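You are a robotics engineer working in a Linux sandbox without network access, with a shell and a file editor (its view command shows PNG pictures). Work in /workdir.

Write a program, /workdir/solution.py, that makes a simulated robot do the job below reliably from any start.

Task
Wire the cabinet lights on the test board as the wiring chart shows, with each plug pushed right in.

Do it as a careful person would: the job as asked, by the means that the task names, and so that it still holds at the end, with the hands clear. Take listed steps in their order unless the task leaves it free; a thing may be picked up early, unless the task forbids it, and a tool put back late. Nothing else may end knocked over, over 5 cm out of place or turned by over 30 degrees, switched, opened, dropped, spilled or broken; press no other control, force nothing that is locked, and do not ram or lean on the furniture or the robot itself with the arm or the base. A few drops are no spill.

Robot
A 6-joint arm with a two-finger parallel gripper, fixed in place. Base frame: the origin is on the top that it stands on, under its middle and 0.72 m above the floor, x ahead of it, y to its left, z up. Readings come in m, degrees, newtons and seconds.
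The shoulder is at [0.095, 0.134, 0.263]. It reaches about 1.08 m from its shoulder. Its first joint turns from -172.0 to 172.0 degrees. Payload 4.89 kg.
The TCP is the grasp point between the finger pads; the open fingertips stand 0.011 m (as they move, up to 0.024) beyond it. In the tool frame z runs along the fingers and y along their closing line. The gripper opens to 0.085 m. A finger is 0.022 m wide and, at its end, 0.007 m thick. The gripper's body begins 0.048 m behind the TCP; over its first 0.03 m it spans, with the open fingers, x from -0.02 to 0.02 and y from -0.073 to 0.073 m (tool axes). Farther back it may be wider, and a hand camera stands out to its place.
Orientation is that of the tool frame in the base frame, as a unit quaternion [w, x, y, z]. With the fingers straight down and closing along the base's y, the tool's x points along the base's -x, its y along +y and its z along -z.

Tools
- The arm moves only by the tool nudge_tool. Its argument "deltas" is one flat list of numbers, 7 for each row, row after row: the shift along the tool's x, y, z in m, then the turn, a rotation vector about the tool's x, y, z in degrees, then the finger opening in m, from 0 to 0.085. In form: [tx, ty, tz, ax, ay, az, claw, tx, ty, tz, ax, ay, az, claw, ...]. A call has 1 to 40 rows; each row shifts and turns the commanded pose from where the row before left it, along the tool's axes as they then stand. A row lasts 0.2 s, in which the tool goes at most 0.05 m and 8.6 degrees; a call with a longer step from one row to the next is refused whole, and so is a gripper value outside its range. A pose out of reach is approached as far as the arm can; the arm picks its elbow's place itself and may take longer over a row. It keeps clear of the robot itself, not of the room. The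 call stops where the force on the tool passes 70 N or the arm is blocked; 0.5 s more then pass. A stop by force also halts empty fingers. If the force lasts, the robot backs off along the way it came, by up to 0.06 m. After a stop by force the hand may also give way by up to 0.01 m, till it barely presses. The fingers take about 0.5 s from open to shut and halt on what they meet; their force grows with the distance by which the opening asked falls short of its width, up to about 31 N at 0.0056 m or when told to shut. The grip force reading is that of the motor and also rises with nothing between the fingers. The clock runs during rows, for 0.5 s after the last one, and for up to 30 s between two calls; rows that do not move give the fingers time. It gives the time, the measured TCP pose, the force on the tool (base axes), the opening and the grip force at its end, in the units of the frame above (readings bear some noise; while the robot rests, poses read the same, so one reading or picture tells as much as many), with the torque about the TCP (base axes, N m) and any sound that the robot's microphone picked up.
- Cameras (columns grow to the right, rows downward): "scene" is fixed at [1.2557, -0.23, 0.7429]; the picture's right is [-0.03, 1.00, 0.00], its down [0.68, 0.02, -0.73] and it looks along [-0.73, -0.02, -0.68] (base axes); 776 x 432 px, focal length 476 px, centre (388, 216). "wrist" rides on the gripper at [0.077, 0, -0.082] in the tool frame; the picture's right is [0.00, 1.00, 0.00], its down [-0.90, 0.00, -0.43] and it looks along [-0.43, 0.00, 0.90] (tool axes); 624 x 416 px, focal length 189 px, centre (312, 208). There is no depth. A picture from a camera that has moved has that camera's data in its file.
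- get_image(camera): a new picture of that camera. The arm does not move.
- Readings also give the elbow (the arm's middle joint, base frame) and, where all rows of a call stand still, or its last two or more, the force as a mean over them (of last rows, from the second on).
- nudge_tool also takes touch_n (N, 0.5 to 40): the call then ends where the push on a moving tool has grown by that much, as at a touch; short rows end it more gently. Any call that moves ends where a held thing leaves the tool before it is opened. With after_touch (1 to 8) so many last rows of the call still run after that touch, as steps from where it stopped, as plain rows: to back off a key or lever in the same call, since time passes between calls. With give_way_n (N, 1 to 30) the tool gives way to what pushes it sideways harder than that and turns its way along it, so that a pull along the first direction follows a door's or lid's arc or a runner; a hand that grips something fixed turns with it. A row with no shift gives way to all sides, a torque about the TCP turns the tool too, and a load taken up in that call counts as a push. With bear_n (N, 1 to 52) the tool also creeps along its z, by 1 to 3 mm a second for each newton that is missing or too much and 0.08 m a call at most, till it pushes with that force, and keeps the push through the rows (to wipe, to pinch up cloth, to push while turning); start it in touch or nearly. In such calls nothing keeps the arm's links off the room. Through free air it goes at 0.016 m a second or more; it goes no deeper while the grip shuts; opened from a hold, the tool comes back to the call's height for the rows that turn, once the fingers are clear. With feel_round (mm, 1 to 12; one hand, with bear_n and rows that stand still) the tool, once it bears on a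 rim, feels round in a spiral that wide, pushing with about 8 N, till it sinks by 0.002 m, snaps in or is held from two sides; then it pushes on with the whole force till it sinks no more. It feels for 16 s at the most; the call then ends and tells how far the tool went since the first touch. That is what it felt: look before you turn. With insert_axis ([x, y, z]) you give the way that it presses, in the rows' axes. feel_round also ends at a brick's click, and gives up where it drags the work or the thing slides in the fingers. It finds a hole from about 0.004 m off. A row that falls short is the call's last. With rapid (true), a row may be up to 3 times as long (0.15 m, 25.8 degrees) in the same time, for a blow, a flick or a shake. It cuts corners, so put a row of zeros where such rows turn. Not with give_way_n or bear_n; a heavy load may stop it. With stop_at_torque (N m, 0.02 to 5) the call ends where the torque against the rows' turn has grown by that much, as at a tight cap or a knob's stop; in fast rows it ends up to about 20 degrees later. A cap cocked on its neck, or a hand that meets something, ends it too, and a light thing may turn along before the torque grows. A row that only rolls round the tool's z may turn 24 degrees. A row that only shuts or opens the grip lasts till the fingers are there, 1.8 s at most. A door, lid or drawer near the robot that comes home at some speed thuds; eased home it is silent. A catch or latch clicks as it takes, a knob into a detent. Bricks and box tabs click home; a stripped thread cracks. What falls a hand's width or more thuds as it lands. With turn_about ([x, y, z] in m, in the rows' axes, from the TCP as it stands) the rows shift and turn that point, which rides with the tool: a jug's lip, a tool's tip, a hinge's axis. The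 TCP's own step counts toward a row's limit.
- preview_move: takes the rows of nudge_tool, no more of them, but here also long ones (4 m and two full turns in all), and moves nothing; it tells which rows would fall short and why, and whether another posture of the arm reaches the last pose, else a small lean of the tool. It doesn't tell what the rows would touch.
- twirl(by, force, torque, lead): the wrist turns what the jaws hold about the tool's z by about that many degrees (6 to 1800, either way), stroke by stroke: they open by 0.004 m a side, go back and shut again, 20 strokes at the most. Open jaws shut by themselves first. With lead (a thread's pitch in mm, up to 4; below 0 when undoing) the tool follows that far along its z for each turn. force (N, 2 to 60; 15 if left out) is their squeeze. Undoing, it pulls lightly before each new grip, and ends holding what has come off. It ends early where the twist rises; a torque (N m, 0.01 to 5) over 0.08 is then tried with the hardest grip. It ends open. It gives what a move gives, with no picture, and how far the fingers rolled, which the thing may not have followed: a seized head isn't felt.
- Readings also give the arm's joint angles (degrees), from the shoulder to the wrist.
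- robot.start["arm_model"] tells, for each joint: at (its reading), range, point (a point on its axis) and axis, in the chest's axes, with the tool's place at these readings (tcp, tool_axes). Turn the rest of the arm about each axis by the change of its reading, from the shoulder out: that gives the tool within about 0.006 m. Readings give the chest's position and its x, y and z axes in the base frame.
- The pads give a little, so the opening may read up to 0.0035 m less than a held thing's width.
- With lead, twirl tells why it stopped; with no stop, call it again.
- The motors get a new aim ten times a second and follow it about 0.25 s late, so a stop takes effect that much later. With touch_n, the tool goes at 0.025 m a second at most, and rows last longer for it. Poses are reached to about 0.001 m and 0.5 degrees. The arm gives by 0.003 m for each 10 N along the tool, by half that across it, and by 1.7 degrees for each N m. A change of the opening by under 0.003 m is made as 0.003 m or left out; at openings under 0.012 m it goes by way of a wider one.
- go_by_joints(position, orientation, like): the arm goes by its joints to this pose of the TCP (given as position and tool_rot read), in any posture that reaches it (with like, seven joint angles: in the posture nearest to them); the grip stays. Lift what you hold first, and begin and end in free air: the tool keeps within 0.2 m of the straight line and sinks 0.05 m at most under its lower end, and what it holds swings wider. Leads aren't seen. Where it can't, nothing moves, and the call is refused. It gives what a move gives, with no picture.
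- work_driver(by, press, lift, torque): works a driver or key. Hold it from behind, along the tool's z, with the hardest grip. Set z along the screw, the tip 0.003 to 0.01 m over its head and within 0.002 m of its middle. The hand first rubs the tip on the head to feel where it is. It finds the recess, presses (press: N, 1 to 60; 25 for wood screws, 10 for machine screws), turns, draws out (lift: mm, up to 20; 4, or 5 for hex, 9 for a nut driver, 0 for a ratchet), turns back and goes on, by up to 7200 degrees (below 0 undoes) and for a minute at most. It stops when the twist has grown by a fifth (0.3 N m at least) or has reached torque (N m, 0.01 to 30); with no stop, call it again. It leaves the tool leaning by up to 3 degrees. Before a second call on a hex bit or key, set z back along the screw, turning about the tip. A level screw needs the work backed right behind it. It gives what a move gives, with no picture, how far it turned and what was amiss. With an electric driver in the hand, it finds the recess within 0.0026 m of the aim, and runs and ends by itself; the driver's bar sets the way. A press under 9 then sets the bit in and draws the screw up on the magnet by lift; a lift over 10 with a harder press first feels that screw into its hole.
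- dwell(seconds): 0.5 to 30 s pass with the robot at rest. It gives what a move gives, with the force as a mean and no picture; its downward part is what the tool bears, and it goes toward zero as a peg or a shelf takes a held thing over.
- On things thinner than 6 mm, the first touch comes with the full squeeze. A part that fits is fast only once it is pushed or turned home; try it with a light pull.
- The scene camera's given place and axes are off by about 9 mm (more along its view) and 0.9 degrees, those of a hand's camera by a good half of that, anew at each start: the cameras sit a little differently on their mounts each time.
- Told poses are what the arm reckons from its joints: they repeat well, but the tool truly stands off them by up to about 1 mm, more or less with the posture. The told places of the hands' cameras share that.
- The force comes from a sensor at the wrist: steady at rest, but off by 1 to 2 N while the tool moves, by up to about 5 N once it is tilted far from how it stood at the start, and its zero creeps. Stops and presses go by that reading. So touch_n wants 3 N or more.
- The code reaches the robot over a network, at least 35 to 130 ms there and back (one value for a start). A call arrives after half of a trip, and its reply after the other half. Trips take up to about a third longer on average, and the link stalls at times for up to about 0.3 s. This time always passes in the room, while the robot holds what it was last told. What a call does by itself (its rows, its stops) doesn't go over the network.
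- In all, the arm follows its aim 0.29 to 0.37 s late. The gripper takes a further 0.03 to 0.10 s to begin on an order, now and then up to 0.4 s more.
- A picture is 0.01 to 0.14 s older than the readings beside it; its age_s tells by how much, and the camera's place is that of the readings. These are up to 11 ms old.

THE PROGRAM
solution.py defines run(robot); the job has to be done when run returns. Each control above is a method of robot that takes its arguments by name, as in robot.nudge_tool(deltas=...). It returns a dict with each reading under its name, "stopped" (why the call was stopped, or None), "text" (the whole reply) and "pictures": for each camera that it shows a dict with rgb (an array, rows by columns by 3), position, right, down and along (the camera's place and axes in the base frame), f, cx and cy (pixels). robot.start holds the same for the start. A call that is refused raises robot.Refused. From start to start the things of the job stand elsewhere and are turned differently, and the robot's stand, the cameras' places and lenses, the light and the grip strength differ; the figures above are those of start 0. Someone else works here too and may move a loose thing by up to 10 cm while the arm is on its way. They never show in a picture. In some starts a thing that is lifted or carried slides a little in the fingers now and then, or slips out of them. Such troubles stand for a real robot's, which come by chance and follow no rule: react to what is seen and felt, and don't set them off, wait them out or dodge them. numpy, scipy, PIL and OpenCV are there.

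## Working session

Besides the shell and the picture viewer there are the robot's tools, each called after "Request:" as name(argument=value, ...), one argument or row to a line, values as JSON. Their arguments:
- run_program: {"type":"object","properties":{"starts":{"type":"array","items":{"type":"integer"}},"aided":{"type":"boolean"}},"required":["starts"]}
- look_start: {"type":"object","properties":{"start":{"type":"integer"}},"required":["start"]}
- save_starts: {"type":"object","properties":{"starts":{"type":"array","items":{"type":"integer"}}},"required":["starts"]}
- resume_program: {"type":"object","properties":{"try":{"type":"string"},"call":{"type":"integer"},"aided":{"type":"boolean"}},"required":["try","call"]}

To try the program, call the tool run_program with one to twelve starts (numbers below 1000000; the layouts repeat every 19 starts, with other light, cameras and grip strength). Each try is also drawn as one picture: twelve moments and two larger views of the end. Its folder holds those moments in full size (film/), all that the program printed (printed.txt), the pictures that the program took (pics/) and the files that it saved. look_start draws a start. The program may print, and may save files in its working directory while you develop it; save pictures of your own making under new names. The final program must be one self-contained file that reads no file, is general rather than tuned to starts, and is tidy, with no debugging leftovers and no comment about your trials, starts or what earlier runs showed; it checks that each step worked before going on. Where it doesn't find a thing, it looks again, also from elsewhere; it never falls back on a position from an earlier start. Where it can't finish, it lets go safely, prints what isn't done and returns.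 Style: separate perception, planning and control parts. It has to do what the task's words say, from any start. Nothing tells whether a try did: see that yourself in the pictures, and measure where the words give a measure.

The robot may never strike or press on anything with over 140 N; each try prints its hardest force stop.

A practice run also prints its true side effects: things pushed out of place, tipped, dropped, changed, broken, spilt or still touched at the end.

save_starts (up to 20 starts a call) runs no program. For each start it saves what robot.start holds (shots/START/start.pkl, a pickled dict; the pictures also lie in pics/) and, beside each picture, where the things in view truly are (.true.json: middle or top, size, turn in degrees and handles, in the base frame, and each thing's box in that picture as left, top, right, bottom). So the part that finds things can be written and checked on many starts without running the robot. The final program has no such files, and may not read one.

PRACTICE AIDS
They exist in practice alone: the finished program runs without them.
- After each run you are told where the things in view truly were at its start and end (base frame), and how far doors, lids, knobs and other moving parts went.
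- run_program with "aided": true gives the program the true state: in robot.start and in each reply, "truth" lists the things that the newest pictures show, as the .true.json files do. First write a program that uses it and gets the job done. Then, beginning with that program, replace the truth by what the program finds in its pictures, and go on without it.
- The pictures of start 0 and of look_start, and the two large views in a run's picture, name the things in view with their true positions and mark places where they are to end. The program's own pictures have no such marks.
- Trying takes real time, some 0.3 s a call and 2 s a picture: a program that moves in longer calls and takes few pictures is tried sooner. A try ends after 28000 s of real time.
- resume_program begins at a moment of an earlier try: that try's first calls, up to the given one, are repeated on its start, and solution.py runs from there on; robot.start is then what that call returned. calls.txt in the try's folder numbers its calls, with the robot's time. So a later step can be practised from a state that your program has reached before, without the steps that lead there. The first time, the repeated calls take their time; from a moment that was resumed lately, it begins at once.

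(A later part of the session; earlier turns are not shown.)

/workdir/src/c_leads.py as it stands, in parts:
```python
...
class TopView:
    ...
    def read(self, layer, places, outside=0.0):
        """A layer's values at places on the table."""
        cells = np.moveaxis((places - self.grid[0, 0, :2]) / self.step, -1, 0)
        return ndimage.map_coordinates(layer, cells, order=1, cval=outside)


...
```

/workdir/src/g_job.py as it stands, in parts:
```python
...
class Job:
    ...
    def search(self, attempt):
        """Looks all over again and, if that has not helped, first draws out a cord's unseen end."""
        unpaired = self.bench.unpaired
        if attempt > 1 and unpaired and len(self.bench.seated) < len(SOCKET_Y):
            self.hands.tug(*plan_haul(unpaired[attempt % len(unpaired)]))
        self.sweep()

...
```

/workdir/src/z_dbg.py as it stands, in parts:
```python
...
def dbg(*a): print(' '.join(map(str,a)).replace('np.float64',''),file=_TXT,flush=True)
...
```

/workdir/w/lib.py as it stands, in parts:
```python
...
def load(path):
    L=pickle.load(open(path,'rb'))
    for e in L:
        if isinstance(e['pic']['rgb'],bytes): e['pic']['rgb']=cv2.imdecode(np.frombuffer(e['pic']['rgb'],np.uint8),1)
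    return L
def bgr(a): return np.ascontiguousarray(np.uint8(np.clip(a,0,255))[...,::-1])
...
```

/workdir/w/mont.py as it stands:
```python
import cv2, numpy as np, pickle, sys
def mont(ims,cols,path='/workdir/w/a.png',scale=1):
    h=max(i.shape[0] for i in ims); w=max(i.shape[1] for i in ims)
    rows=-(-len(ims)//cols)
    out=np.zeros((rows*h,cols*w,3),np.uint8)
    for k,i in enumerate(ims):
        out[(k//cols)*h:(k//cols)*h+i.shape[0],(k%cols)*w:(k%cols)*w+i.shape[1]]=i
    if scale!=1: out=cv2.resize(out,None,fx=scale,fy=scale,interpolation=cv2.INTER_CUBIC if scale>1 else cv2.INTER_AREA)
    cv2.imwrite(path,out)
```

View /workdir/w/a.png

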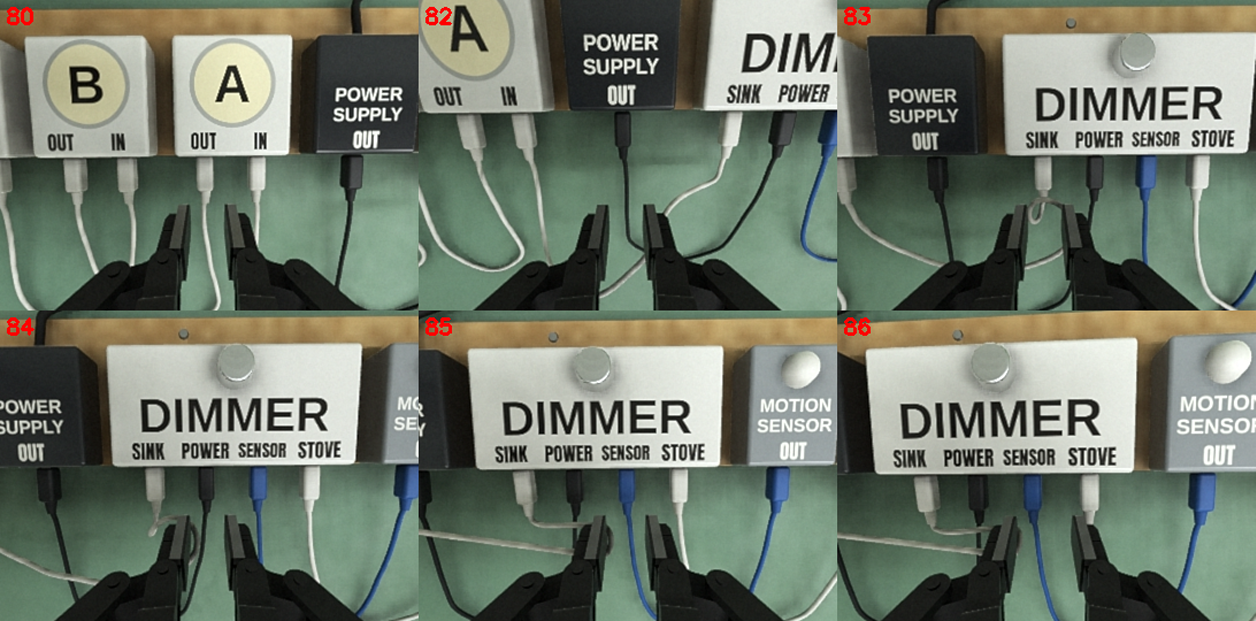

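View /workdir/runs/020_start75/film.png

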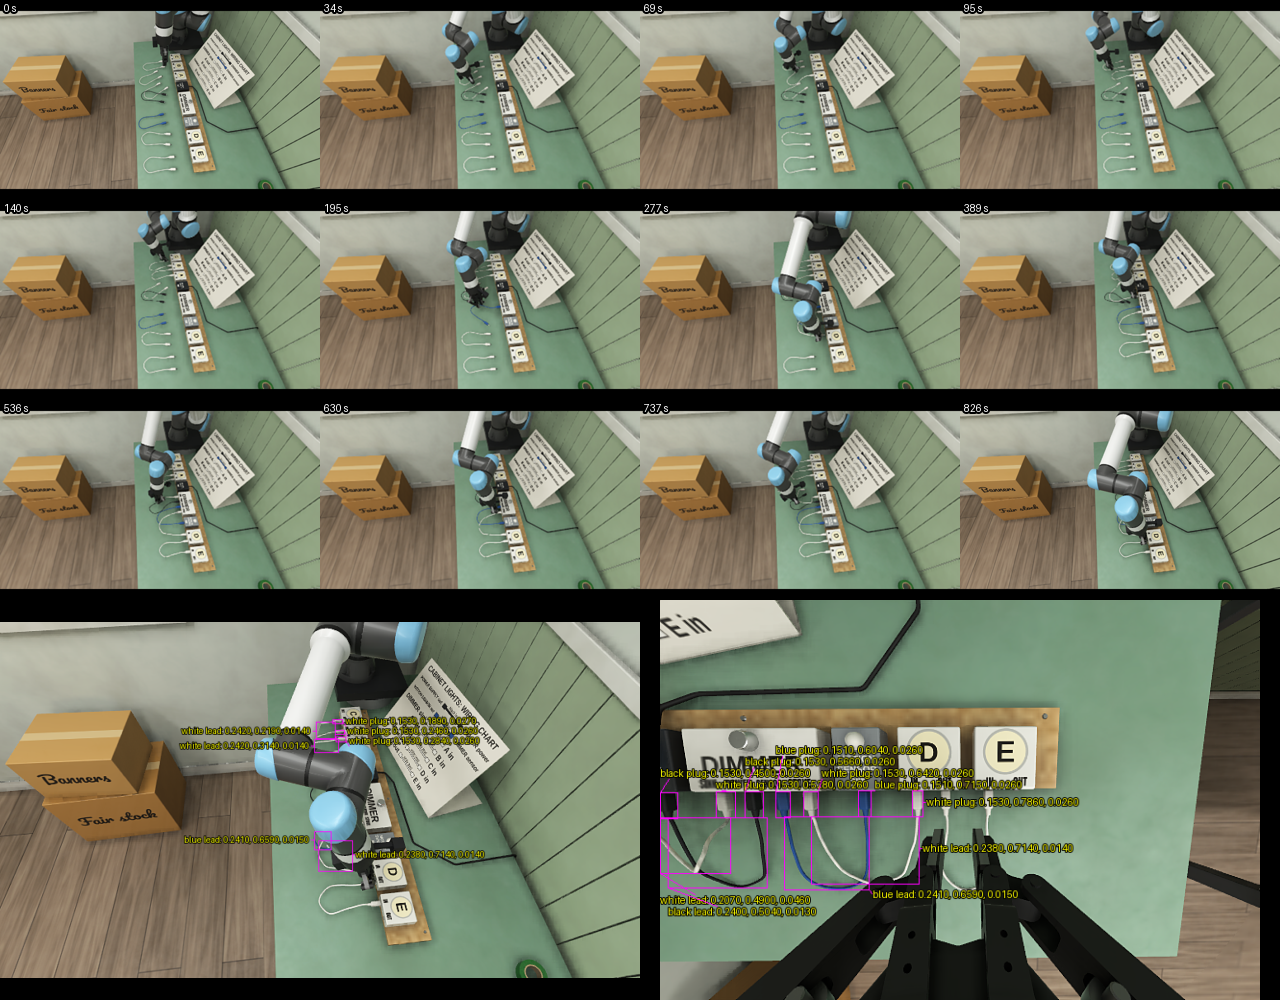

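```bash
cd /workdir; python3 - <<'E'
import glob,re
for f in sorted(glob.glob('runs/01[5-9]_*/dbg.txt')+glob.glob('runs/020_*/dbg.txt')):
    L=open(f).read().split('\n')
    for i,l in enumerate(L):
        if l.startswith('gap '):
            m=L[i-2]; 
            o=re.search(r'off \[(.*?)\]',m)
            if o and (max(abs(float(v)) for v in o.group(1).split(','))>2.5 or 'stopped' in m or L[i-3].startswith('  mv') and 'fall' in L[i-3]) and '75' not in f: print(f,l,m[:200])
E
grep -n "gap DIMMER sensor" -B1 runs/020_start87/dbg.txt; cat src/b_board.py; sed -n '/^def socket_gap/,/^$/p' src/c_leads.py
```

```text
runs/015_start57/dbg.txt gap E in 0.14   mv t90.0 [18.3, 295.9, 70.4] ylr -0.2 37.6 0.3 off [8.1, -0.1, 2.4] F [0.4, -1.6, 1.2] w 0.0207  
runs/015_start57/dbg.txt gap E in -1.65   mv t512.7 [13.2, 285.7, 68.4] ylr 0.0 36.2 -0.0 off [3.0, -10.3, 0.4] F [-0.4, -2.0, 0.2] w 0.0207  
runs/015_start64/dbg.txt gap E in 0.1   mv t376.1 [43.5, 295.4, 84.8] ylr -0.4 14.4 0.3 off [-9.6, -0.6, 3.9] F [-0.4, -0.5, -1.5] w 0.0209  
runs/015_start64/dbg.txt gap E in 0.15   mv t501.6 [52.8, 290.3, 80.1] ylr -0.1 15.3 0.1 off [-0.3, -5.7, -0.8] F [0.1, -1.0, -0.8] w 0.0209  
runs/016_start59/dbg.txt gap E in -0.45   mv t341.4 [44.3, 294.8, 83.9] ylr -0.4 14.4 0.5 off [-8.8, -1.2, 3.0] F [-0.2, 0.9, 0.0] w 0.0211  
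runs/016_start59/dbg.txt gap E in -0.3   mv t483.0 [52.0, 289.3, 79.4] ylr 0.1 15.6 0.1 off [-1.1, -6.7, -1.5] F [0.4, 0.9, 0.9] w 0.0209  
runs/017_start65/dbg.txt gap E in -0.5   mv t241.2 [43.7, 293.9, 84.0] ylr 0.2 14.9 0.5 off [-9.5, -2.1, 3.1] F [-0.0, 0.5, -0.9] w 0.0208  
runs/017_start65/dbg.txt gap E in -0.15   mv t550.0 [55.8, 289.8, 82.9] ylr -0.0 15.1 0.3 off [2.6, -6.2, 2.0] F [0.2, 0.2, -0.5] w 0.0213  
runs/020_start72/dbg.txt gap E in 0.17   mv t372.6 [43.9, 293.4, 84.1] ylr 0.0 14.9 0.4 off [-9.2, -2.6, 3.2] F [-0.7, -1.1, -0.7] w 0.0208  
runs/020_start72/dbg.txt gap E in 0.41   mv t581.0 [52.6, 290.4, 80.3] ylr -0.0 14.9 0.1 off [-0.5, -5.6, -0.6] F [-0.9, -0.8, -1.0] w 0.0208  
256-  pic 38 wrist
257:gap DIMMER sensor 7.4
--
273-  pic 39 wrist
274:gap DIMMER sensor 7.24
--
292-  pic 40 wrist
293:gap DIMMER sensor -0.21
--
577-  pic 87 wrist
578:gap DIMMER sensor -0.2

# ======================================================================================
# Perception: cameras and the board
# ======================================================================================

class View:
    """A picture with its camera's place; mount is the camera's shift and turn on its seat."""

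    def __init__(self, picture, frame=Frame(), mount=np.zeros(6)):
        told = np.stack([picture["right"], picture["down"], picture["along"]], 1)
        told = Rotation.from_matrix(told).as_matrix()
        self.place, self.axes = frame.from_base(
            picture["position"] + told @ mount[:3],
            told @ Rotation.from_rotvec(mount[3:]).as_matrix())
        self.picture = picture
        self.focal = picture["f"]
        self.centre = np.array([picture["cx"], picture["cy"]]) - 0.5

    @cached_property
    def rgb(self):
        return np.ascontiguousarray(self.picture["rgb"], np.float32)

    def project(self, points):
        local = (np.asarray(points) - self.place) @ self.axes
        return self.centre + self.focal * local[..., :2] / np.maximum(local[..., 2:], 1e-3)

    def depth(self, points):
        return (np.asarray(points) - self.place) @ self.axes[:, 2]

    def along_sight(self, points, height):
        """Where the lines of sight through the points meet a level plane."""
        rays = np.asarray(points) - self.place
        return self.place + rays * (height - self.place[2]) / rays[..., 2:]

    def on_level(self, pixels, height):
        """Where the rays of the pixels meet a level plane."""
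        local = np.c_[(pixels - self.centre) / self.focal, np.ones(len(pixels))]
        return self.along_sight(self.place + local @ self.axes.T, height)

    def sample(self, points, layer=None):
        """Values of the picture (or of a layer of its size) at a 2-D array of points."""
        pixels = self.project(points).astype(np.float32)
        return cv2.remap(self.rgb if layer is None else layer,
                         pixels[..., 0], pixels[..., 1], cv2.INTER_LINEAR)

    def sees(self, points, free=None):
        """Which of a 2-D array of points lie in the picture, or in its free part."""
        layer = np.ones(self.rgb.shape[:2], np.float32) if free is None else free
        return self.sample(points, layer) > 0.99


def level_grid(x_range, y_range, height, step):
    x, y = np.meshgrid(np.arange(*x_range, step), np.arange(*y_range, step), indexing="ij")
    return np.stack([x, y, np.full_like(x, height)], -1)


def greenness(rgb):
    return (rgb[..., 1] - (rgb[..., 0] + rgb[..., 2]) / 2) / (rgb[..., 1] + 12)


def clear_of_hand(view):
    """The part of a wrist picture that the hand, with fingers nearly shut, leaves free."""
    rows, columns = np.indices(view.rgb.shape[:2])
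    side = abs(columns - view.centre[0]) / view.focal
    down = (rows - view.centre[1]) / view.focal
    return np.float32(down < np.interp(side, (0.22, 0.33, 0.54, 1.5), (0.06, 0.29, 0.31, 1.02)))


def board_patterns(points):
    """The brightness along the row of modules and the greenness round the board, as seen
    from above, each with the region in which it holds."""
    x, y = points[..., 0], points[..., 1]

    def near_board(margin):
        return ((x > BOARD_BACK - margin) & (x < margin)
                & (y > BOARD_ENDS[0] - margin) & (y < BOARD_ENDS[1] + margin))

    row = (x < MODULE_FRONT) & (x > MODULE_BACK)
    bright = np.full(x.shape, 0.55)
    for middle, width, shade in MODULES:
        bright[row & (abs(y - middle) < width / 2)] = shade
    around = near_board(0.03)
    return (bright, around), (bright, around & row), (1.0 * ~near_board(0.0), around)


def match_board(rgb, seen, grid, yaw):
    """Best place of the board, turned by yaw, in a top view: (quality, x, y, yaw)."""
    step = grid[1, 0, 0] - grid[0, 0, 0]
    half = abs(turn_z(yaw)[:2, :2]) @ (0.14, 0.5)
    stencil = level_grid((-half[0], half[0]), (-half[1], half[1]), 0.0, step)
    layers = rgb.mean(-1), rgb.mean(-1), np.clip(greenness(rgb), 0.0, 0.15)
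    score = 0.0
    for layer, (pattern, region) in zip(layers, board_patterns(stencil @ turn_z(yaw))):
        layer = np.float32(np.where(seen, layer - layer[seen].mean(), 0.0))
        weight = np.float32(region / region.sum())
        pattern = np.float32((pattern - pattern[region].mean()) / pattern[region].std())
        mean, square, product = (
            cv2.matchTemplate(a, b, cv2.TM_CCORR)
            for a, b in ((layer, weight), (layer ** 2, weight), (layer, weight * pattern)))
        score += product / np.sqrt(np.maximum(square - mean ** 2, 0) + 0.1 * layer.var() + 1e-6)
    best = np.unravel_index(score.argmax(), score.shape)
    return (score[best] / len(layers), *(grid[best][:2] + half), yaw)


def spot_board(picture, from_hand=False):
    """The rough board frame from a picture that shows most of the board, or None."""
    view = View(picture)
    free = clear_of_hand(view) if from_hand else None

    def matches(step, angles):
        grid = level_grid((-1.35, 1.35), (-1.35, 1.35), 0.03, step)
        rgb, seen = view.sample(grid), view.sees(grid, free)
        return sorted((match_board(rgb, seen, grid, np.radians(a)) for a in angles), reverse=True)

    best = np.degrees(matches(0.01, range(0, 360, 4))[0][3])
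    quality, x, y, yaw = matches(0.005, np.add.outer((best, best + 180), np.arange(-3, 4)).ravel())[0]
    #DBG dbg('spot', quality, x, y, yaw)
    return Frame(x, y, wrap(yaw)) if quality > 0.3 else None


def shared_features(pictures, frame):
    """For each two pictures, the pixels at which both show the same print on the modules."""
    step = 0.0007
    grid = level_grid((MODULE_BACK - 0.02, 0.02), BOARD_ENDS, MODULE_TOP, step)
    sift, features = cv2.SIFT_create(), []
    for picture in pictures:
        view = View(picture, frame)
        usable = view.sees(grid, clear_of_hand(view))
        usable &= np.linalg.norm(grid - view.place, axis=-1) < 0.27
        keys, marks = sift.detectAndCompute(np.uint8(view.sample(grid).mean(-1)), np.uint8(usable))
        places = np.array([(key.pt[1], key.pt[0], 0.25) for key in keys]).reshape(-1, 3)
        places = grid[0, 0] + (places - 0.25) * step
        features.append((places, view.project(places), marks))
    shared = {}
    for (i, a), (j, b) in itertools.combinations(enumerate(features), 2):
        if min(len(a[0]), len(b[0])) < 5:
            continue
        unlike = cdist(a[2], b[2]) + 1e4 * (cdist(a[0], b[0]) > 0.035)
        ranked = np.sort(unlike, 1)
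        good = (ranked[:, 0] < 220) & (ranked[:, 0] < 0.7 * ranked[:, 1])
        shared[i, j] = a[1][good], b[1][unlike.argmin(1)[good]]
    return shared


def fit_mount(pictures, frame):
    """The wrist camera's shift and turn on its seat that make the pictures agree, or None."""
    shared = shared_features(pictures, frame)
    spread = np.array([0.005, 0.005, 0.008, 0.01, 0.01, 0.01])

    def misfit(mount):
        views = [View(picture, frame, mount) for picture in pictures]
        errors = [(views[i].on_level(a, MODULE_TOP) - views[j].on_level(b, MODULE_TOP))[:, :2].ravel()
                  for (i, j), (a, b) in shared.items()]
        return np.concatenate(errors + [0.0005 * mount / spread]) * 1000

    mount = np.zeros(6)
    for scale in (3.0, 0.5):
        fit = least_squares(misfit, mount, loss="cauchy", f_scale=scale, x_scale=spread)
        mount = fit.x
    return mount if (abs(fit.fun) < 0.7).sum() > 150 else None


def module_edges(view):
    """Where a view shows the white modules' top edges against what lies below them.

    Gives the points of the nominal outline, its outward normals, and the points as seen."""
    points, normals = [], []
    for middle, width, shade in MODULES:
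        across = np.arange(MODULE_BACK + 0.008, MODULE_FRONT - 0.006, 0.004)
        along = middle + np.arange(-width / 2 + 0.008, width / 2 - 0.006, 0.004)
        edges = [([(x, middle + s * width / 2) for x in across], (0, s, 0)) for s in (-1, 1)]
        edges += [([(x, y) for y in along], (s, 0, 0)) for x, s in ((MODULE_FRONT, 1), (MODULE_BACK, -1))]
        for places, normal in edges if shade > 0.7 else ():
            points += [(x, y, MODULE_TOP) for x, y in places]
            normals += [normal] * len(places)
    points, normals = np.array(points), np.array(normals, float)
    sight = view.place - points
    lean = (sight * normals).sum(1) / sight[:, 2]
    bare = (lean < 0.02) & (np.hypot(sight[:, 0], sight[:, 1]) < 1.2 * sight[:, 2])
    bare &= (normals[:, 1] == 0) | (lean > -0.5)
    blue, free = cv2.GaussianBlur(view.rgb[..., 2], (0, 0), 0.6), clear_of_hand(view)
    offsets = np.linspace(-0.004, 0.004, 55)
    inner, outer = (points[:, None] + (offsets[:, None] + d) * normals[:, None] for d in (-7e-4, 7e-4))
    profile = view.sample(inner, blue) - view.sample(outer, blue)
    peak = profile.max(1)
    weight = np.clip(profile - 0.6 * peak[:, None], 0, None) + 1e-9
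    seen = points + ((weight @ offsets) / weight.sum(1))[:, None] * normals
    good = bare & view.sees(outer, free).all(1) & view.sees(inner, free).all(1)
    good &= (peak > 15) & (np.maximum(profile[:, 0], profile[:, -1]) < 0.6 * peak)
    return points[good], normals[good], seen[good]


def fit_board(pictures, frame, mount):
    """The exact board frame from wrist pictures taken above it, or None if they don't fit."""
    def moved(x, y, yaw):
        place, _ = frame.to_base(np.array([x, y, 0.0]), np.eye(3))
        return Frame(place[0], place[1], frame.yaw + yaw)

    views = [View(picture, frame, mount) for picture in pictures]
    grid = level_grid((-0.22, 0.22), (-0.56, 0.56), MODULE_TOP, 0.002)
    nearness = np.array([view.sees(grid, clear_of_hand(view))
                         / np.linalg.norm(grid - view.place, axis=-1) for view in views])
    rgb = np.choose(nearness.argmax(0)[..., None], [view.sample(grid) for view in views])
    frame = moved(*max(match_board(rgb, nearness.max(0) > 0, grid, yaw)
                       for yaw in np.radians(np.arange(-3, 3.1, 0.5)))[1:])
    for _ in range(3):
        edges = [module_edges(View(picture, frame, mount)) for picture in pictures]
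        points, normals, seen = (np.concatenate(part) for part in zip(*edges))
        if min((normals[:, 0] != 0).sum(), (normals[:, 1] != 0).sum()) < 25:
            return None
        effect = np.c_[normals[:, :2], np.cross(points, normals)[:, 2], np.ones(len(points))]
        errors = ((seen - points) * normals).sum(1)
        fit = least_squares(lambda change: (effect @ change - errors) * 1000, np.zeros(4),
                            loss="cauchy", f_scale=0.5, x_scale=1e-3)
        frame = moved(*fit.x[:3])
    return frame if np.median(abs(fit.fun)) < 0.7 else None

def socket_gap(view, socket):
    """How far a plug stands out of a socket, seen from right above; None if none is in it."""
    step, y = 0.0002, SOCKET_Y[socket]
    grid = level_grid((0.016, 0.040), (y - 0.007, y + 0.007), SOCKET_Z + PLUG_HALF_WIDTH, step)
    rgb, x, across = view.sample(grid), grid[:, 0, 0], grid[0, :, 1] - y
    body = rgb[x < 0.021][:, abs(across) < 0.003].mean((0, 1))
    if greenness(body) > np.percentile(greenness(rgb[x > 0.03][:, abs(across) > 0.005]), 70) - 0.05:
        return None
    edges = []
    for side in (-1, 1):
        shoulder = rgb[:, abs(side * across - 0.0045) < 0.0006].mean(1)
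        change = np.linalg.norm(ndimage.gaussian_filter1d(shoulder, 0.0005 / step, 0, order=1), axis=1)
        steep, _ = ndimage.label(change > 0.6 * change.max())
        edges.append(np.average(x, weights=change * (steep == 1)))
    return np.mean(edges) - SEATED_SHOULDER[SOCKET_COLOUR[socket]]
```

```bash
cd /workdir; cat src/c_leads.py; cat build.sh w/lib.py
```

```text
# ======================================================================================
# Perception: plugs and cords
# ======================================================================================

@dataclass(eq=False)
class Plug:
    """The middle of a plug's body; its cord leaves toward yaw, rising by pitch."""
    colour: str
    place: np.ndarray
    yaw: float = 0.0
    pitch: float = 0.0
    doubt: float = 0.0
    socket: Optional[str] = None
    trace: Optional["Trace"] = None

    @classmethod
    def seated(cls, socket, gap=0.0):
        """A plug in a socket, with its body this far from the socket's face."""
        place = np.array([PLUG_HALF_LENGTH + gap, SOCKET_Y[socket], SOCKET_Z])
        return cls(SOCKET_COLOUR[socket], place, socket=socket)

    @property
    def axes(self):
        return Rotation.from_euler("ZY", (self.yaw, -self.pitch)).as_matrix()

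    def at(self, points):
        """Board places of points given toward the plug's cord, across it and upward."""
        return self.place + np.asarray(points) @ self.axes.T

    def local(self, places):
        """How far places on the table lie toward the plug's cord and across it."""
        return (places[..., :2] - self.place[:2]) @ turn_z(self.yaw)[:2, :2]

    def distance(self, other):
        return np.linalg.norm((self.place - other.place)[:2])

    @property
    def raised(self):
        """Whether the plug rests on something or hangs by its cord."""
        return self.place[2] > PLUG_HALF_WIDTH + 0.0028 or abs(self.pitch) > np.radians(5)

    @property
    def tail(self):
        return self.at((PLUG_HALF_LENGTH + RELIEF_LENGTH, 0.0, 0.0))


@dataclass(eq=False)
class Trace:
    """Courses that the first half of a plug's cord may take, with each one's last state."""
    courses: list
    states: np.ndarray
    costs: np.ndarray


@dataclass(eq=False)
class Lead:
    """Two plugs and the course of the cord from the first to the second."""
    plugs: tuple
    cord: np.ndarray
    cost: float
    certainty: float = 0.0

    def seen_from(self, plug):
        """The other plug, and the cord's course toward it."""
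        return (self.plugs[1], self.cord) if plug is self.plugs[0] else (self.plugs[0], self.cord[::-1])


def ramp(values, low, high):
    """0 at low, 1 at high, level beyond."""
    return np.clip((values - low) / (high - low), 0.0, 1.0)


def patch(along, across, step=0.002):
    """Points that cover a range along a plug and, on both its sides, a range across it."""
    half = level_grid((along[0], along[1] + 1e-6), (across[0], across[1] + 1e-6), 0.0, step)
    return np.concatenate([half, half * (1, -1, 1)]).reshape(-1, 3)


class TopView:
    """A wrist picture laid flat on the table, with layers that tell what lies where."""

    def __init__(self, view, middle, reach, step):
        self.view, self.step = view, step
        self.grid = level_grid((max(middle[0] - reach, -0.02), min(middle[0] + reach, 0.37)),
                               (middle[1] - reach, middle[1] + reach), CORD_RADIUS, step)
        self.known = np.float32(view.sees(self.grid, clear_of_hand(view)) & (self.grid[..., 0] > 0.004))
        rgb = view.sample(self.grid)
        ground = np.float32(cv2.medianBlur(np.uint8(rgb), 2 * int(0.022 / step) + 1))
        rgb = cv2.GaussianBlur(rgb, (0, 0), 0.0005 / step)
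        red, green, blue = np.moveaxis((rgb + 4) / (ground + 4), -1, 0)
        table = cv2.morphologyEx(ramp(greenness(ground), 0.05, 0.08), cv2.MORPH_CLOSE,
                                 np.ones_like(self.disc(0.02)))
        self.table = cv2.erode(table, self.disc(0.009))
        self.grey = ramp(greenness(rgb) / np.maximum(greenness(ground), 0.05), 0.8, 0.4) * self.table
        white = np.maximum(ramp(np.minimum(red, blue), 1.05, 1.35), 0.7 * self.grey * ramp(green, 0.6, 0.8))
        black = np.maximum(ramp(green, 0.7, 0.4), self.grey * ramp(green, 0.8, 0.6))
        black = cv2.morphologyEx(black, cv2.MORPH_CLOSE, self.disc(0.001))
        self.bodies = self._by_colour(white, black, ramp(blue / red, 1.25, 1.75))
        self.cords = self._by_colour(white, ramp(green, 0.88, 0.6), ramp(blue / red, 1.08, 1.4))

    def _by_colour(self, white, black, blue):
        return {"white": white * (1 - blue) * self.known, "black": black * (1 - blue) * self.known,
                "blue": blue * self.known}

    def disc(self, radius):
        return cv2.getStructuringElement(cv2.MORPH_ELLIPSE, (2 * round(radius / self.step) + 1,) * 2)

    def bridged(self, colour):
        """The bodies of one colour, filled in where cords of other colours lie across them."""
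        own = self.bodies[colour]
        others = np.maximum.reduce([layer for layer in self.bodies.values() if layer is not own])
        cords = ramp(cv2.morphologyEx(others, cv2.MORPH_TOPHAT, self.disc(0.004)), 0.5, 0.9)
        filled = cv2.morphologyEx(own, cv2.MORPH_CLOSE, self.disc(0.009))
        return np.maximum(own, np.minimum(filled, cv2.dilate(cords, self.disc(0.002))))

    def flat(self, points):
        """Where points appear on the table."""
        return self.view.along_sight(points, CORD_RADIUS)[..., :2]

    def raised(self, courses, height):
        """The true places of courses that sink from a height to the table."""
        sunk = ramp(np.arange(courses.shape[1]), 0, 24)
        rise = (height - CORD_RADIUS) * (1 + np.cos(np.pi * sunk)) / 2
        return np.float32(courses + (self.view.place[:2] - courses) * rise[:, None] / self.view.place[2])

    def read(self, layer, places, outside=0.0):
        """A layer's values at places on the table."""
        cells = np.moveaxis((places - self.grid[0, 0, :2]) / self.step, -1, 0)
        return ndimage.map_coordinates(layer, cells, order=1, cval=outside)


PLUG_SURROUNDS = (
    (0.5, patch((0.014, 0.022), (0.001, 0.001))),
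    (0.2, patch((0.024, 0.030), (0.0, 0.0))),
    (-0.3, patch((0.020, 0.028), (0.007, 0.009))),
    (-0.4, patch((-0.023, -0.019), (0.004, 0.008))),
    (-0.2, patch((-0.032, -0.026), (0.001, 0.003))),
)


def find_plugs(top):
    """The plugs that lie on the table in a top view, the clearest first."""
    yaws = np.radians(np.arange(0, 360, 7.5))
    turns = np.array([turn_z(yaw).T for yaw in yaws])
    every = (slice(None, None, round(0.002 / top.step)),) * 2
    hits = []
    for colour, layer in top.bodies.items():
        core = cv2.erode(top.bridged(colour), top.disc(0.004)) * top.table
        places = top.view.along_sight(top.grid[every][core[every] > 0.4], PLUG_HALF_WIDTH)

        def cover(values, points):
            return top.read(values, top.flat(places[:, None, None] + points @ turns)).mean(-1)

        body = cover(ramp(core, 0.2, 0.7), patch((-0.008, 0.008), (0.001, 0.001)))
        score = body + sum(weight * cover(top.cords[colour] if weight > 0 else layer, points)
                           for weight, points in PLUG_SURROUNDS)
        hits += [Plug(colour, place, wrap(yaws[row.argmax()]), doubt=1.7 - row.max())
                 for place, row in zip(places, score * (body > 0.55)) if row.max() > 0.9]
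    plugs = []
    for plug in sorted(hits, key=lambda hit: hit.doubt):
        if not any((abs(other.local(plug.place)) < (0.026, 0.010)).all() for other in plugs):
            plugs.append(plug)
            #DBG plug.score = 1.7 - plug.doubt
    return plugs


def outline_distances(plug, camera, places):
    """How far outside a plug (below 0: inside) a camera sees the places: outside its lit
    parts, and outside all of it, with the sides that may lie in shade."""
    eye, rays = (camera - plug.place) @ plug.axes, (places - camera) @ plug.axes

    def box(height, start, end, half_width, taper=0.0, rounding=0.0015):
        along, across = (eye[:2] + rays[:, :2] * (height - eye[2]) / rays[:, 2:]).T
        over = np.stack([abs(along - (start + end) / 2) - (end - start) / 2,
                         abs(across) - half_width + taper * (along - start)]) + rounding
        return np.hypot(*np.maximum(over, 0)) + np.minimum(over.max(0), 0) - rounding

    end, shoulder = PLUG_HALF_LENGTH, PLUG_HALF_WIDTH - 0.001
    lit = np.minimum.reduce([box(shoulder, -end, end, PLUG_HALF_WIDTH),
                             box(0.0, end - 0.002, end + RELIEF_LENGTH + 0.003, 0.0042, taper=0.15),
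                             box(0.0, -end - PIN_LENGTH[plug.colour], 0.0, PIN_RADIUS[plug.colour])])
    return np.array([lit, np.minimum(lit, box(-shoulder, -end, end, PLUG_HALF_WIDTH))])


def fit_plug(tops, guess):
    """The plug's pose that best explains its outline in the views, and the misfit left.

    The plug is taken to lie flat on the table unless the views clearly show it raised."""
    def posed(values):
        return Plug(guess.colour, values[:3], values[3], values[4])

    samples = []
    for top in tops:
        near = abs(guess.local(top.grid - top.view.along_sight(guess.place, CORD_RADIUS) + guess.place))
        near = (near < (0.036, 0.016)).all(-1) & (top.known > 0)
        samples.append((top.view.place, top.grid[near], np.maximum(top.bodies[guess.colour], top.grey)[near]))

    def errors(values, leeway):
        (_, _, z, _, pitch, swell), parts = values, []
        for camera, places, solid in samples:
            least, most = 0.5 - 0.5 * np.tanh((outline_distances(posed(values), camera, places) - swell) / 0.0008)
            parts += [np.maximum(least - solid, 0), 0.7 * np.maximum(solid - most, 0)]
        rise = z - PLUG_HALF_WIDTH
        sunk = max(PLUG_HALF_LENGTH * abs(pitch) - rise - 0.001, 0.0)
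        return np.concatenate(parts + [(rise / 0.002 / leeway, pitch / 0.1 / leeway, swell / 0.0003, sunk / 0.0001)])

    values = [*guess.place, guess.yaw, guess.pitch, 0.0]
    for leeway in (1.0, 0.005):
        values = least_squares(errors, values, x_scale=(0.001, 0.001, 0.001, 0.05, 0.05, 0.001),
                               max_nfev=30, args=(leeway,)).x
        plug = posed(values)
        #DBG if leeway == 1.0: free = (round(values[2] * 1000, 1), round(np.degrees(values[4]), 1))
        if plug.raised:
            break
    gaps = np.concatenate([1 - solid[outline_distances(plug, camera, places)[0] < 0]
                           for camera, places, solid in samples] + [[1.0]])
    #DBG plug.free = free
    return plug, gaps.mean()


def cord_toll(top, colour, plugs):
    """What it costs a cord of this colour to pass each place of a top view."""
    own = top.cords[colour].copy()
    hidden = np.maximum.reduce([1 - top.known] + [0.9 * layer for layer in top.bodies.values()])
    for plug in plugs:
        corners = top.flat(plug.at([(u, v, 0) for u, v in PLUG_OUTLINE]))
        cv2.fillPoly(own, [np.int32((corners - top.grid[0, 0, :2])[:, ::-1] / top.step)], 0.0)
    toll = 3.0 * np.minimum(ramp(own, 0.7, 0.0), 1 - 0.85 * hidden)
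    return toll + 0.3 * (1 - cv2.GaussianBlur(own, (0, 0), 0.001 / top.step))


def trace_cord(top, plug, toll):
    """Follows the first half of a plug's cord by a beam search that favours smooth courses."""
    stride, beam = 0.004, 700
    bends = np.radians([-12, -6, -3, 0, 3, 6, 12])
    side, turn = (a.ravel() for a in np.meshgrid(np.linspace(-3, 3, 7), np.linspace(-3, 3, 7)))
    places = top.flat(plug.tail) + 0.001 * side[:, None] * heading(plug.yaw + np.pi / 2)
    angles, curves, costs = plug.yaw + 0.12 * turn, 0 * turn, 0.1 * (side ** 2 + turn ** 2)
    courses, fronts = places[:, None], []
    for length in np.arange(stride, CORD_LENGTH / 2 + 0.018, stride):
        parent, change = np.repeat(np.arange(len(costs)), len(bends)), np.tile(bends, len(costs))
        curves = curves[parent] + change
        angles = angles[parent] + curves
        move = stride * heading(angles - curves / 2)
        places = places[parent] + move
        costs = costs[parent] + 2.0 * curves ** 2 + 25.0 * change ** 2
        costs += (top.read(toll, places, 0.8) + top.read(toll, places - move / 2, 0.8)) / 2
        order = np.argsort(costs)
        cells = np.round(np.c_[places / 0.002, angles / 0.13])[order] @ (4e6, 2e3, 1)
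        keep = order[np.sort(np.unique(cells, return_index=True)[1])[:beam]]
        places, angles, curves, costs = places[keep], angles[keep], curves[keep], costs[keep]
        courses = np.concatenate([courses[parent[keep]], places[:, None]], 1)
        if length > CORD_LENGTH / 2 - 0.026:
            surplus = np.full(len(keep), length - CORD_LENGTH / 2)
            fronts.append((top.raised(courses, plug.tail[2]), np.c_[places / 0.003, heading(angles) / 0.3, surplus / 0.009], costs))
    courses, states, costs = zip(*fronts)
    return Trace([course for front in courses for course in front], np.concatenate(states), np.concatenate(costs))


def join(first, second):
    """The cheapest lead of the right length whose halves start at these plugs, or None."""
    a, b = first.trace, second.trace
    if first.colour != second.colour or first.distance(second) > CORD_LENGTH + 0.05:
        return None
    tree = cKDTree(np.c_[b.states * (1, 1, -1, -1, -1), np.sqrt(b.costs)])
    gap, partner = tree.query(np.c_[a.states, 0 * a.costs], distance_upper_bound=np.sqrt(2 * UNPAIRED))
    costs = gap ** 2 + a.costs
    best = costs.argmin()
    if costs[best] > 2 * UNPAIRED:
        return None
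    return Lead((first, second), np.concatenate([a.courses[best], b.courses[partner[best]][-2::-1]]), costs[best])


def pair_up(plugs, known_pairs):
    """The leads that explain the plugs best, each with its lead over the best rival reading."""
    leads = {pair: lead for pair in itertools.combinations(plugs, 2) if (lead := join(*pair))}
    for pair, lead in leads.items():
        lead.cost += pair[0].distance(pair[1]) / 0.025 + 40.0 * sum(plug.doubt ** 2 for plug in pair)
        lead.cost -= 5.0 * any(all(min(plug.distance(old) for plug in pair) < 0.02 for old in known)
                               for known in known_pairs)

    def readings(rest):
        if not rest:
            yield 0.0, ()
            return
        yield from ((cost + UNPAIRED, chosen) for cost, chosen in readings(rest[1:]))
        for mate in rest[1:]:
            if lead := leads.get((rest[0], mate)):
                for cost, chosen in readings([plug for plug in rest[1:] if plug is not mate]):
                    yield cost + lead.cost, (lead, *chosen)

    best = []
    for colour, count in LEAD_COUNT.items():
        own = [plug for plug in plugs if plug.colour == colour]
        ranked = sorted(readings(own), key=lambda reading: reading[0])
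        for lead in ranked[0][1]:
            lead.certainty = next(cost for cost, chosen in ranked if lead not in chosen) - ranked[0][0]
            best.append(lead)
        left = [plug for plug in own if not any(plug in lead.plugs for lead in best)]
        if len(left) == 2 and len(own) == 2 * count:
            halves = [plug.trace.courses[plug.trace.costs.argmin()] for plug in left]
            best.append(Lead(tuple(left), np.concatenate([halves[0], halves[1][::-1]]), 2 * UNPAIRED))
    return best


class Bench:
    """What is known of the plugs and leads, kept up to date from pictures taken above them."""

    FIELD = 0.21

    def __init__(self):
        self.plugs, self.leads = [], []

    @property
    def loose(self):
        return [plug for plug in self.plugs if not plug.socket]

    @property
    def seated(self):
        return {plug.socket: plug for plug in self.plugs if plug.socket}

    @property
    def unpaired(self):
        return [plug for plug in self.plugs if not self.lead_of(plug)]

    def lead_of(self, plug):
        return next((lead for lead in self.leads if plug in lead.plugs), None)

    def seat(self, plug, socket):
        """Notes that a plug now sits in a socket."""
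        plug.place, plug.yaw, plug.doubt = Plug.seated(socket).place, 0.0, 0.0
        plug.socket, plug.trace = socket, None

    def forget(self, plug):
        """Notes that a plug is no longer where it was."""
        self.plugs = [other for other in self.plugs if other is not plug]
        self.leads = [lead for lead in self.leads if plug not in lead.plugs]

    def update(self, view):
        """Replaces what was known of the strip of the table under a camera."""
        def aside(plug):
            return abs(plug.place[1] - view.place[1])

        top = TopView(view, view.place, 0.36, 0.001)
        seated = [plug for plug in self.seated.values() if aside(plug) < self.FIELD or not plug.trace]
        found = [plug for plug in find_plugs(top) if aside(plug) < self.FIELD + 0.01
                 and not any(np.linalg.norm(top.flat(plug.place) - top.flat(other.place)) < 0.016
                             for other in self.seated.values())]
        kept = [old for old in self.loose
                if aside(old) > self.FIELD and all(old.distance(plug) > 0.012 for plug in found)]
        tolls = {colour: cord_toll(top, colour, found + seated) for colour in top.cords}
        for plug in found + seated:
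            plug.trace = trace_cord(top, plug, tolls[plug.colour])
        self.plugs = list(self.seated.values()) + kept + found
        self.leads = pair_up(self.plugs, [lead.plugs for lead in self.leads])
        missing = LEAD_COUNT - Counter(lead.plugs[0].colour for lead in self.leads)
        self.plugs = [plug for plug in self.plugs if plug.socket or self.lead_of(plug) or plug.colour in missing]
        #DBG self.top = top


def socket_gap(view, socket):
    """How far a plug stands out of a socket, seen from right above; None if none is in it."""
    step, y = 0.0002, SOCKET_Y[socket]
    grid = level_grid((0.016, 0.040), (y - 0.007, y + 0.007), SOCKET_Z + PLUG_HALF_WIDTH, step)
    rgb, x, across = view.sample(grid), grid[:, 0, 0], grid[0, :, 1] - y
    body = rgb[x < 0.021][:, abs(across) < 0.003].mean((0, 1))
    if greenness(body) > np.percentile(greenness(rgb[x > 0.03][:, abs(across) > 0.005]), 70) - 0.05:
        return None
    edges = []
    for side in (-1, 1):
        shoulder = rgb[:, abs(side * across - 0.0045) < 0.0006].mean(1)
        change = np.linalg.norm(ndimage.gaussian_filter1d(shoulder, 0.0005 / step, 0, order=1), axis=1)
        steep, _ = ndimage.label(change > 0.6 * change.max())
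        edges.append(np.average(x, weights=change * (steep == 1)))
    return np.mean(edges) - SEATED_SHOULDER[SOCKET_COLOUR[socket]]
#!/bin/bash
# usage: build.sh dbg|final files...
mode=$1; shift
if [ $mode = dbg ]; then cat "$@" src/z_dbg.py | sed 's/#DBG //' > solution.py
else cat "$@" | grep -v '#DBG ' > solution.py; fi
python3 -m py_compile solution.py
import pickle,numpy as np,sys,cv2,glob,json
sys.path.insert(0,'/workdir'); sys.path.insert(0,'/workdir/w')
from mont import mont
np.set_printoptions(precision=3,suppress=True,linewidth=200)
import types
def module(*files):
    m=types.ModuleType('S'); sys.modules['S']=m
    src=''.join(open('/workdir/src/'+f).read() for f in files).replace('#DBG ','')
    open('/workdir/w/_cat.py','w').write(src)
    exec(compile(src,'/workdir/w/_cat.py','exec'),m.__dict__); return m
def load(path):
    L=pickle.load(open(path,'rb'))
    for e in L:
        if isinstance(e['pic']['rgb'],bytes): e['pic']['rgb']=cv2.imdecode(np.frombuffer(e['pic']['rgb'],np.uint8),1)
    return L
def bgr(a): return np.ascontiguousarray(np.uint8(np.clip(a,0,255))[...,::-1])
def surveys():
    for d in sorted(glob.glob('runs/009_*')+glob.glob('runs/010_*')+['runs/008_start19','runs/008_start26'],key=lambda d:d[-2:]):
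        try: L=load(d+'/log.pkl')
        except Exception: continue
        if len(L)>=7: yield d[-2:],L

COL=[(0,0,255),(255,0,255),(0,160,255),(255,128,0),(0,120,0),(128,0,128),(0,255,255),(255,255,0)]
def draw(top,plugs,leads):
    im=bgr(top.view.sample(top.grid))
    px=lambda q:tuple(int(round(v)) for v in ((q-top.grid[0,0,:2])/top.step)[::-1])
    for k,l in enumerate(leads):
        cv2.polylines(im,[np.array([px(q) for q in l.cord])],False,COL[k%8],1)
        cv2.putText(im,'%.0f/%.0f'%(l.cost,l.certainty),px(l.cord[len(l.cord)//2]+(0.012,-0.02)),0,0.4,COL[k%8],1)
    for p in plugs:
        cv2.line(im,px(top.flat(p.place)),px(top.flat(p.tail)),(0,0,255),1); cv2.circle(im,px(top.flat(p.place)),2,(0,200,0) if p.socket else (0,200,255),-1)
    return im
```

```bash
cd /workdir; sed -n 236,295p runs/020_start87/dbg.txt | cut -c1-170; cat > w/v7.py <<'E'
from lib import *
ims=[]
for a in sys.argv[1:]:
    r,k=a.split(':'); L=load('runs/'+r+'/log.pkl'); k=int(k)
    im=bgr(L[k]['pic']['rgb'])[150:260,257:367].copy(); im=cv2.resize(im,None,fx=3.5,fy=3.5,interpolation=cv2.INTER_CUBIC); cv2.putText(im,a,(5,20),0,0.6,(0,0,255),2); ims.append(im)
mont(ims,3,scale=1.0)
E
python3 w/v7.py 020_start87:38 020_start87:39 020_start87:40
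```

```text
close [([127.4, 44.0, 6.0], (57.1), (-0.0), (0.056), ((5.8), (-0.3)))]
crowd None False [20.  0.]
  mv t262.1 [141.2, 64.1, 65.8] ylr 57.0 19.9 0.2 off [0.4, -0.6, 0.4] F [0.8, 0.5, -1.0] w 0.0208  
  mv t264.0 [136.6, 58.5, 43.6] ylr 57.1 20.0 0.1 off [0.3, 0.7, 0.8] F [1.1, 0.2, -0.3] w 0.0208  
  mv t265.4 [133.6, 53.2, 27.7] ylr 57.1 20.0 0.1 off [0.2, -0.0, -0.1] F [1.0, 0.8, -0.7] w 0.0208  
  mv t266.5 [133.6, 53.3, 27.8] ylr 57.1 20.0 0.1 off [0.1, 0.1, 0.0] F [1.1, 0.7, -0.7] w 0.012  
  mv t273.2 [46.9, 18.3, 47.5] ylr -0.0 19.7 -0.2 off [0.4, 0.2, -0.4] F [0.9, 0.1, -1.3] w 0.012  
  mv t274.3 [41.6, 17.8, 47.6] ylr 0.0 20.0 0.2 off [0.1, -0.3, -0.3] F [0.9, 0.6, -1.1] w 0.012  
  mv t276.0 [34.8, 17.9, 47.7] ylr 0.2 19.9 0.1 off [1.3, -0.1, -0.1] F [3.5, -1.1, -1.0] w 0.012  
  mv t277.0 [31.6, 18.0, 47.8] ylr 0.2 19.8 0.1 off [1.6, 0.0, -0.0] F [4.7, -0.6, -1.6] w 0.012  
  mv t278.1 [29.9, 17.8, 47.9] ylr 0.2 19.5 0.1 off [3.4, -0.2, 0.1] F [8.8, -1.5, -1.6] w 0.012  
  mv t279.2 [27.4, 17.9, 48.1] ylr 0.2 19.3 0.1 off [4.4, 0.0, 0.3] F [11.9, -2.2, -1.9] w 0.012  
  mv t280.2 [24.7, 17.5, 48.2] ylr -0.1 19.2 0.2 off [5.2, -0.4, 0.4] F [14.5, -0.9, -3.5] w 0.012  {'heard': 'snap'}
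  mv t281.3 [24.6, 17.5, 48.3] ylr -0.1 19.0 0.1 off [7.6, -0.4, 0.5] F [20.9, -3.5, -4.4] w 0.012  
push DIMMER sensor [0. 0.] in
  mv t282.6 [24.7, 17.5, 48.3] ylr -0.1 19.1 0.1 off [0.1, 0.0, 0.0] F [1.7, -0.1, -1.5] w 0.012  
offset DIMMER sensor [ 0.8 -1.4  0.3]
  mv t283.6 [24.6, 17.5, 48.2] ylr -0.1 19.1 0.1 off [0.0, 0.0, -0.1] F [1.2, 0.4, -1.0] w 0.0208  
  mv t284.5 [38.2, 17.1, 86.3] ylr -0.1 19.0 0.1 off [0.6, -0.4, 0.2] F [0.4, 0.1, -1.6] w 0.0208  
  mv t285.6 [44.3, 19.4, 76.9] ylr -0.0 20.2 -0.1 off [-0.0, 0.4, 0.3] F [0.3, -0.3, -0.8] w 0.0208  
  pic 38 wrist
gap DIMMER sensor 7.4
  mv t286.5 [45.8, 19.2, 85.3] ylr -0.0 20.1 -0.0 off [0.6, 0.2, -0.1] F [0.6, 0.1, -1.9] w 0.0208  
  mv t288.4 [36.7, 19.0, 63.0] ylr -0.0 20.2 -0.1 off [-0.2, -0.0, 0.2] F [1.2, 0.1, -0.9] w 0.0208  
  mv t289.8 [31.7, 19.0, 47.2] ylr -0.0 20.1 -0.1 off [0.2, -0.0, -0.6] F [1.4, -0.1, -0.6] w 0.0208  
  mv t290.9 [31.9, 18.7, 48.0] ylr 0.0 19.7 0.2 off [0.3, -0.3, 0.4] F [1.8, -1.5, -0.9] w 0.0124  
  mv t291.9 [31.8, 18.8, 48.2] ylr 0.1 19.3 -0.1 off [3.2, -0.2, 0.6] F [8.8, -2.2, -0.8] w 0.0124  
  mv t293.0 [31.6, 18.7, 48.5] ylr 0.1 19.0 -0.2 off [6.0, -0.3, 0.9] F [16.0, -3.8, -0.8] w 0.012  
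  mv t294.1 [31.2, 18.5, 48.7] ylr -0.0 18.6 -0.2 off [8.6, -0.5, 1.1] F [25.3, -3.4, -1.5] w 0.012  
  mv t295.1 [28.9, 18.1, 49.1] ylr -0.0 18.5 -0.2 off [9.3, -0.9, 1.5] F [26.6, -3.4, -0.9] w 0.012  
  mv t296.2 [26.9, 18.0, 49.4] ylr -0.1 18.3 -0.3 off [10.3, -0.9, 1.8] F [29.9, -4.2, -1.0] w 0.012  
  mv t297.3 [24.9, 17.8, 49.6] ylr -0.1 18.1 -0.3 off [11.3, -1.1, 2.0] F [33.3, -5.5, -1.2] w 0.012  
  mv t298.3 [23.3, 18.1, 49.7] ylr 0.0 17.9 -0.4 off [12.7, -0.8, 2.1] F [36.9, -6.9, -1.5] w 0.012  
  mv t300.0 [23.3, 18.1, 49.7] ylr 0.0 17.7 -0.4 off [0.0, 0.0, 0.0] F [1.6, -1.1, -1.4] w 0.012  
  mv t301.1 [23.3, 18.1, 49.7] ylr 0.0 17.7 -0.4 off [0.0, 0.0, 0.0] F [0.7, -0.1, -1.5] w 0.0208  
  mv t302.0 [36.1, 18.3, 88.4] ylr -0.1 17.7 -0.3 off [0.5, -0.1, 0.6] F [0.6, 0.0, -1.2] w 0.0208  
  mv t303.1 [44.1, 19.2, 76.4] ylr -0.1 19.9 -0.2 off [-0.2, 0.2, -0.2] F [0.2, -0.1, -0.6] w 0.0208  
  pic 39 wrist
gap DIMMER sensor 7.24
  mv t304.0 [45.4, 18.9, 85.3] ylr -0.1 19.8 -0.2 off [0.4, -0.1, -0.1] F [0.4, -0.1, -1.8] w 0.0208  
  mv t305.8 [36.4, 18.4, 63.2] ylr -0.1 19.8 -0.2 off [-0.4, -0.6, 0.4] F [0.6, 0.0, -0.5] w 0.0208  
  mv t307.3 [30.9, 19.5, 48.3] ylr -0.1 19.8 -0.2 off [-0.4, 0.5, 0.5] F [1.4, 0.1, -1.0] w 0.0208  
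  mv t308.4 [31.2, 19.0, 48.3] ylr 0.4 20.0 0.1 off [0.0, -0.2, 0.3] F [2.7, -2.4, -0.9] w 0.0124  
  mv t309.4 [31.4, 19.1, 48.3] ylr 0.3 19.7 0.0 off [3.2, -0.1, 0.3] F [8.4, -2.2, -0.9] w 0.0124  
  mv t310.5 [31.2, 19.1, 48.6] ylr 0.3 19.3 0.0 off [6.0, -0.1, 0.6] F [16.1, -3.3, -0.8] w 0.0124  
  mv t311.6 [31.0, 19.0, 48.8] ylr 0.4 18.9 -0.1 off [8.8, -0.2, 0.8] F [23.1, -4.4, -1.0] w 0.0124  
  mv t312.7 [28.4, 18.6, 49.1] ylr 0.3 18.6 0.0 off [9.2, -0.6, 1.1] F [27.0, -3.2, -0.9] w 0.012  
  mv t313.7 [26.4, 18.3, 49.5] ylr 0.3 18.4 -0.1 off [10.2, -0.8, 1.5] F [29.6, -3.9, -0.7] w 0.012  
  mv t314.8 [24.7, 18.0, 49.6] ylr 0.2 18.2 -0.1 off [11.5, -1.1, 1.6] F [33.2, -4.8, -1.4] w 0.012  
  mv t315.9 [22.8, 18.2, 49.9] ylr 0.2 17.9 -0.1 off [12.6, -0.9, 1.9] F [36.7, -6.4, -1.1] w 0.012  
  mv t316.9 [21.2, 17.9, 50.0] ylr 0.2 17.8 -0.1 off [14.0, -1.2, 2.0] F [38.8, -6.7, -0.8] w 0.012  
  mv t318.0 [18.7, 17.9, 50.4] ylr 0.2 17.7 -0.1 off [14.5, -1.2, 2.4] F [40.1, -7.1, -3.7] w 0.012  
  mv t319.7 [18.8, 17.9, 50.4] ylr 0.5 17.8 0.2 off [0.1, 0.0, 0.0] F [1.2, 0.1, -0.7] w 0.012  
  mv t320.7 [18.8, 17.9, 50.3] ylr 0.5 17.8 0.2 off [0.1, 0.0, -0.1] F [1.1, 0.1, -0.7] w 0.0208  
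  mv t321.6 [31.0, 17.9, 89.2] ylr 0.5 17.8 0.2 off [0.1, -0.2, 0.7] F [0.6, 0.1, -1.4] w 0.0208  
  mv t322.7 [44.7, 19.7, 76.5] ylr 0.1 19.8 0.0 off [0.4, 0.7, -0.1] F [0.7, 0.4, -1.0] w 0.0208  
  pic 40 wrist
gap DIMMER sensor -0.21
  mv t324.6 [172.1, 74.4, 182.7] ylr 0.1 0.1 -0.1 off [0.1, -0.1, -0.3] F [0.1, -0.6, -0.5] w 0.0208  
  pic 41 wrist
```

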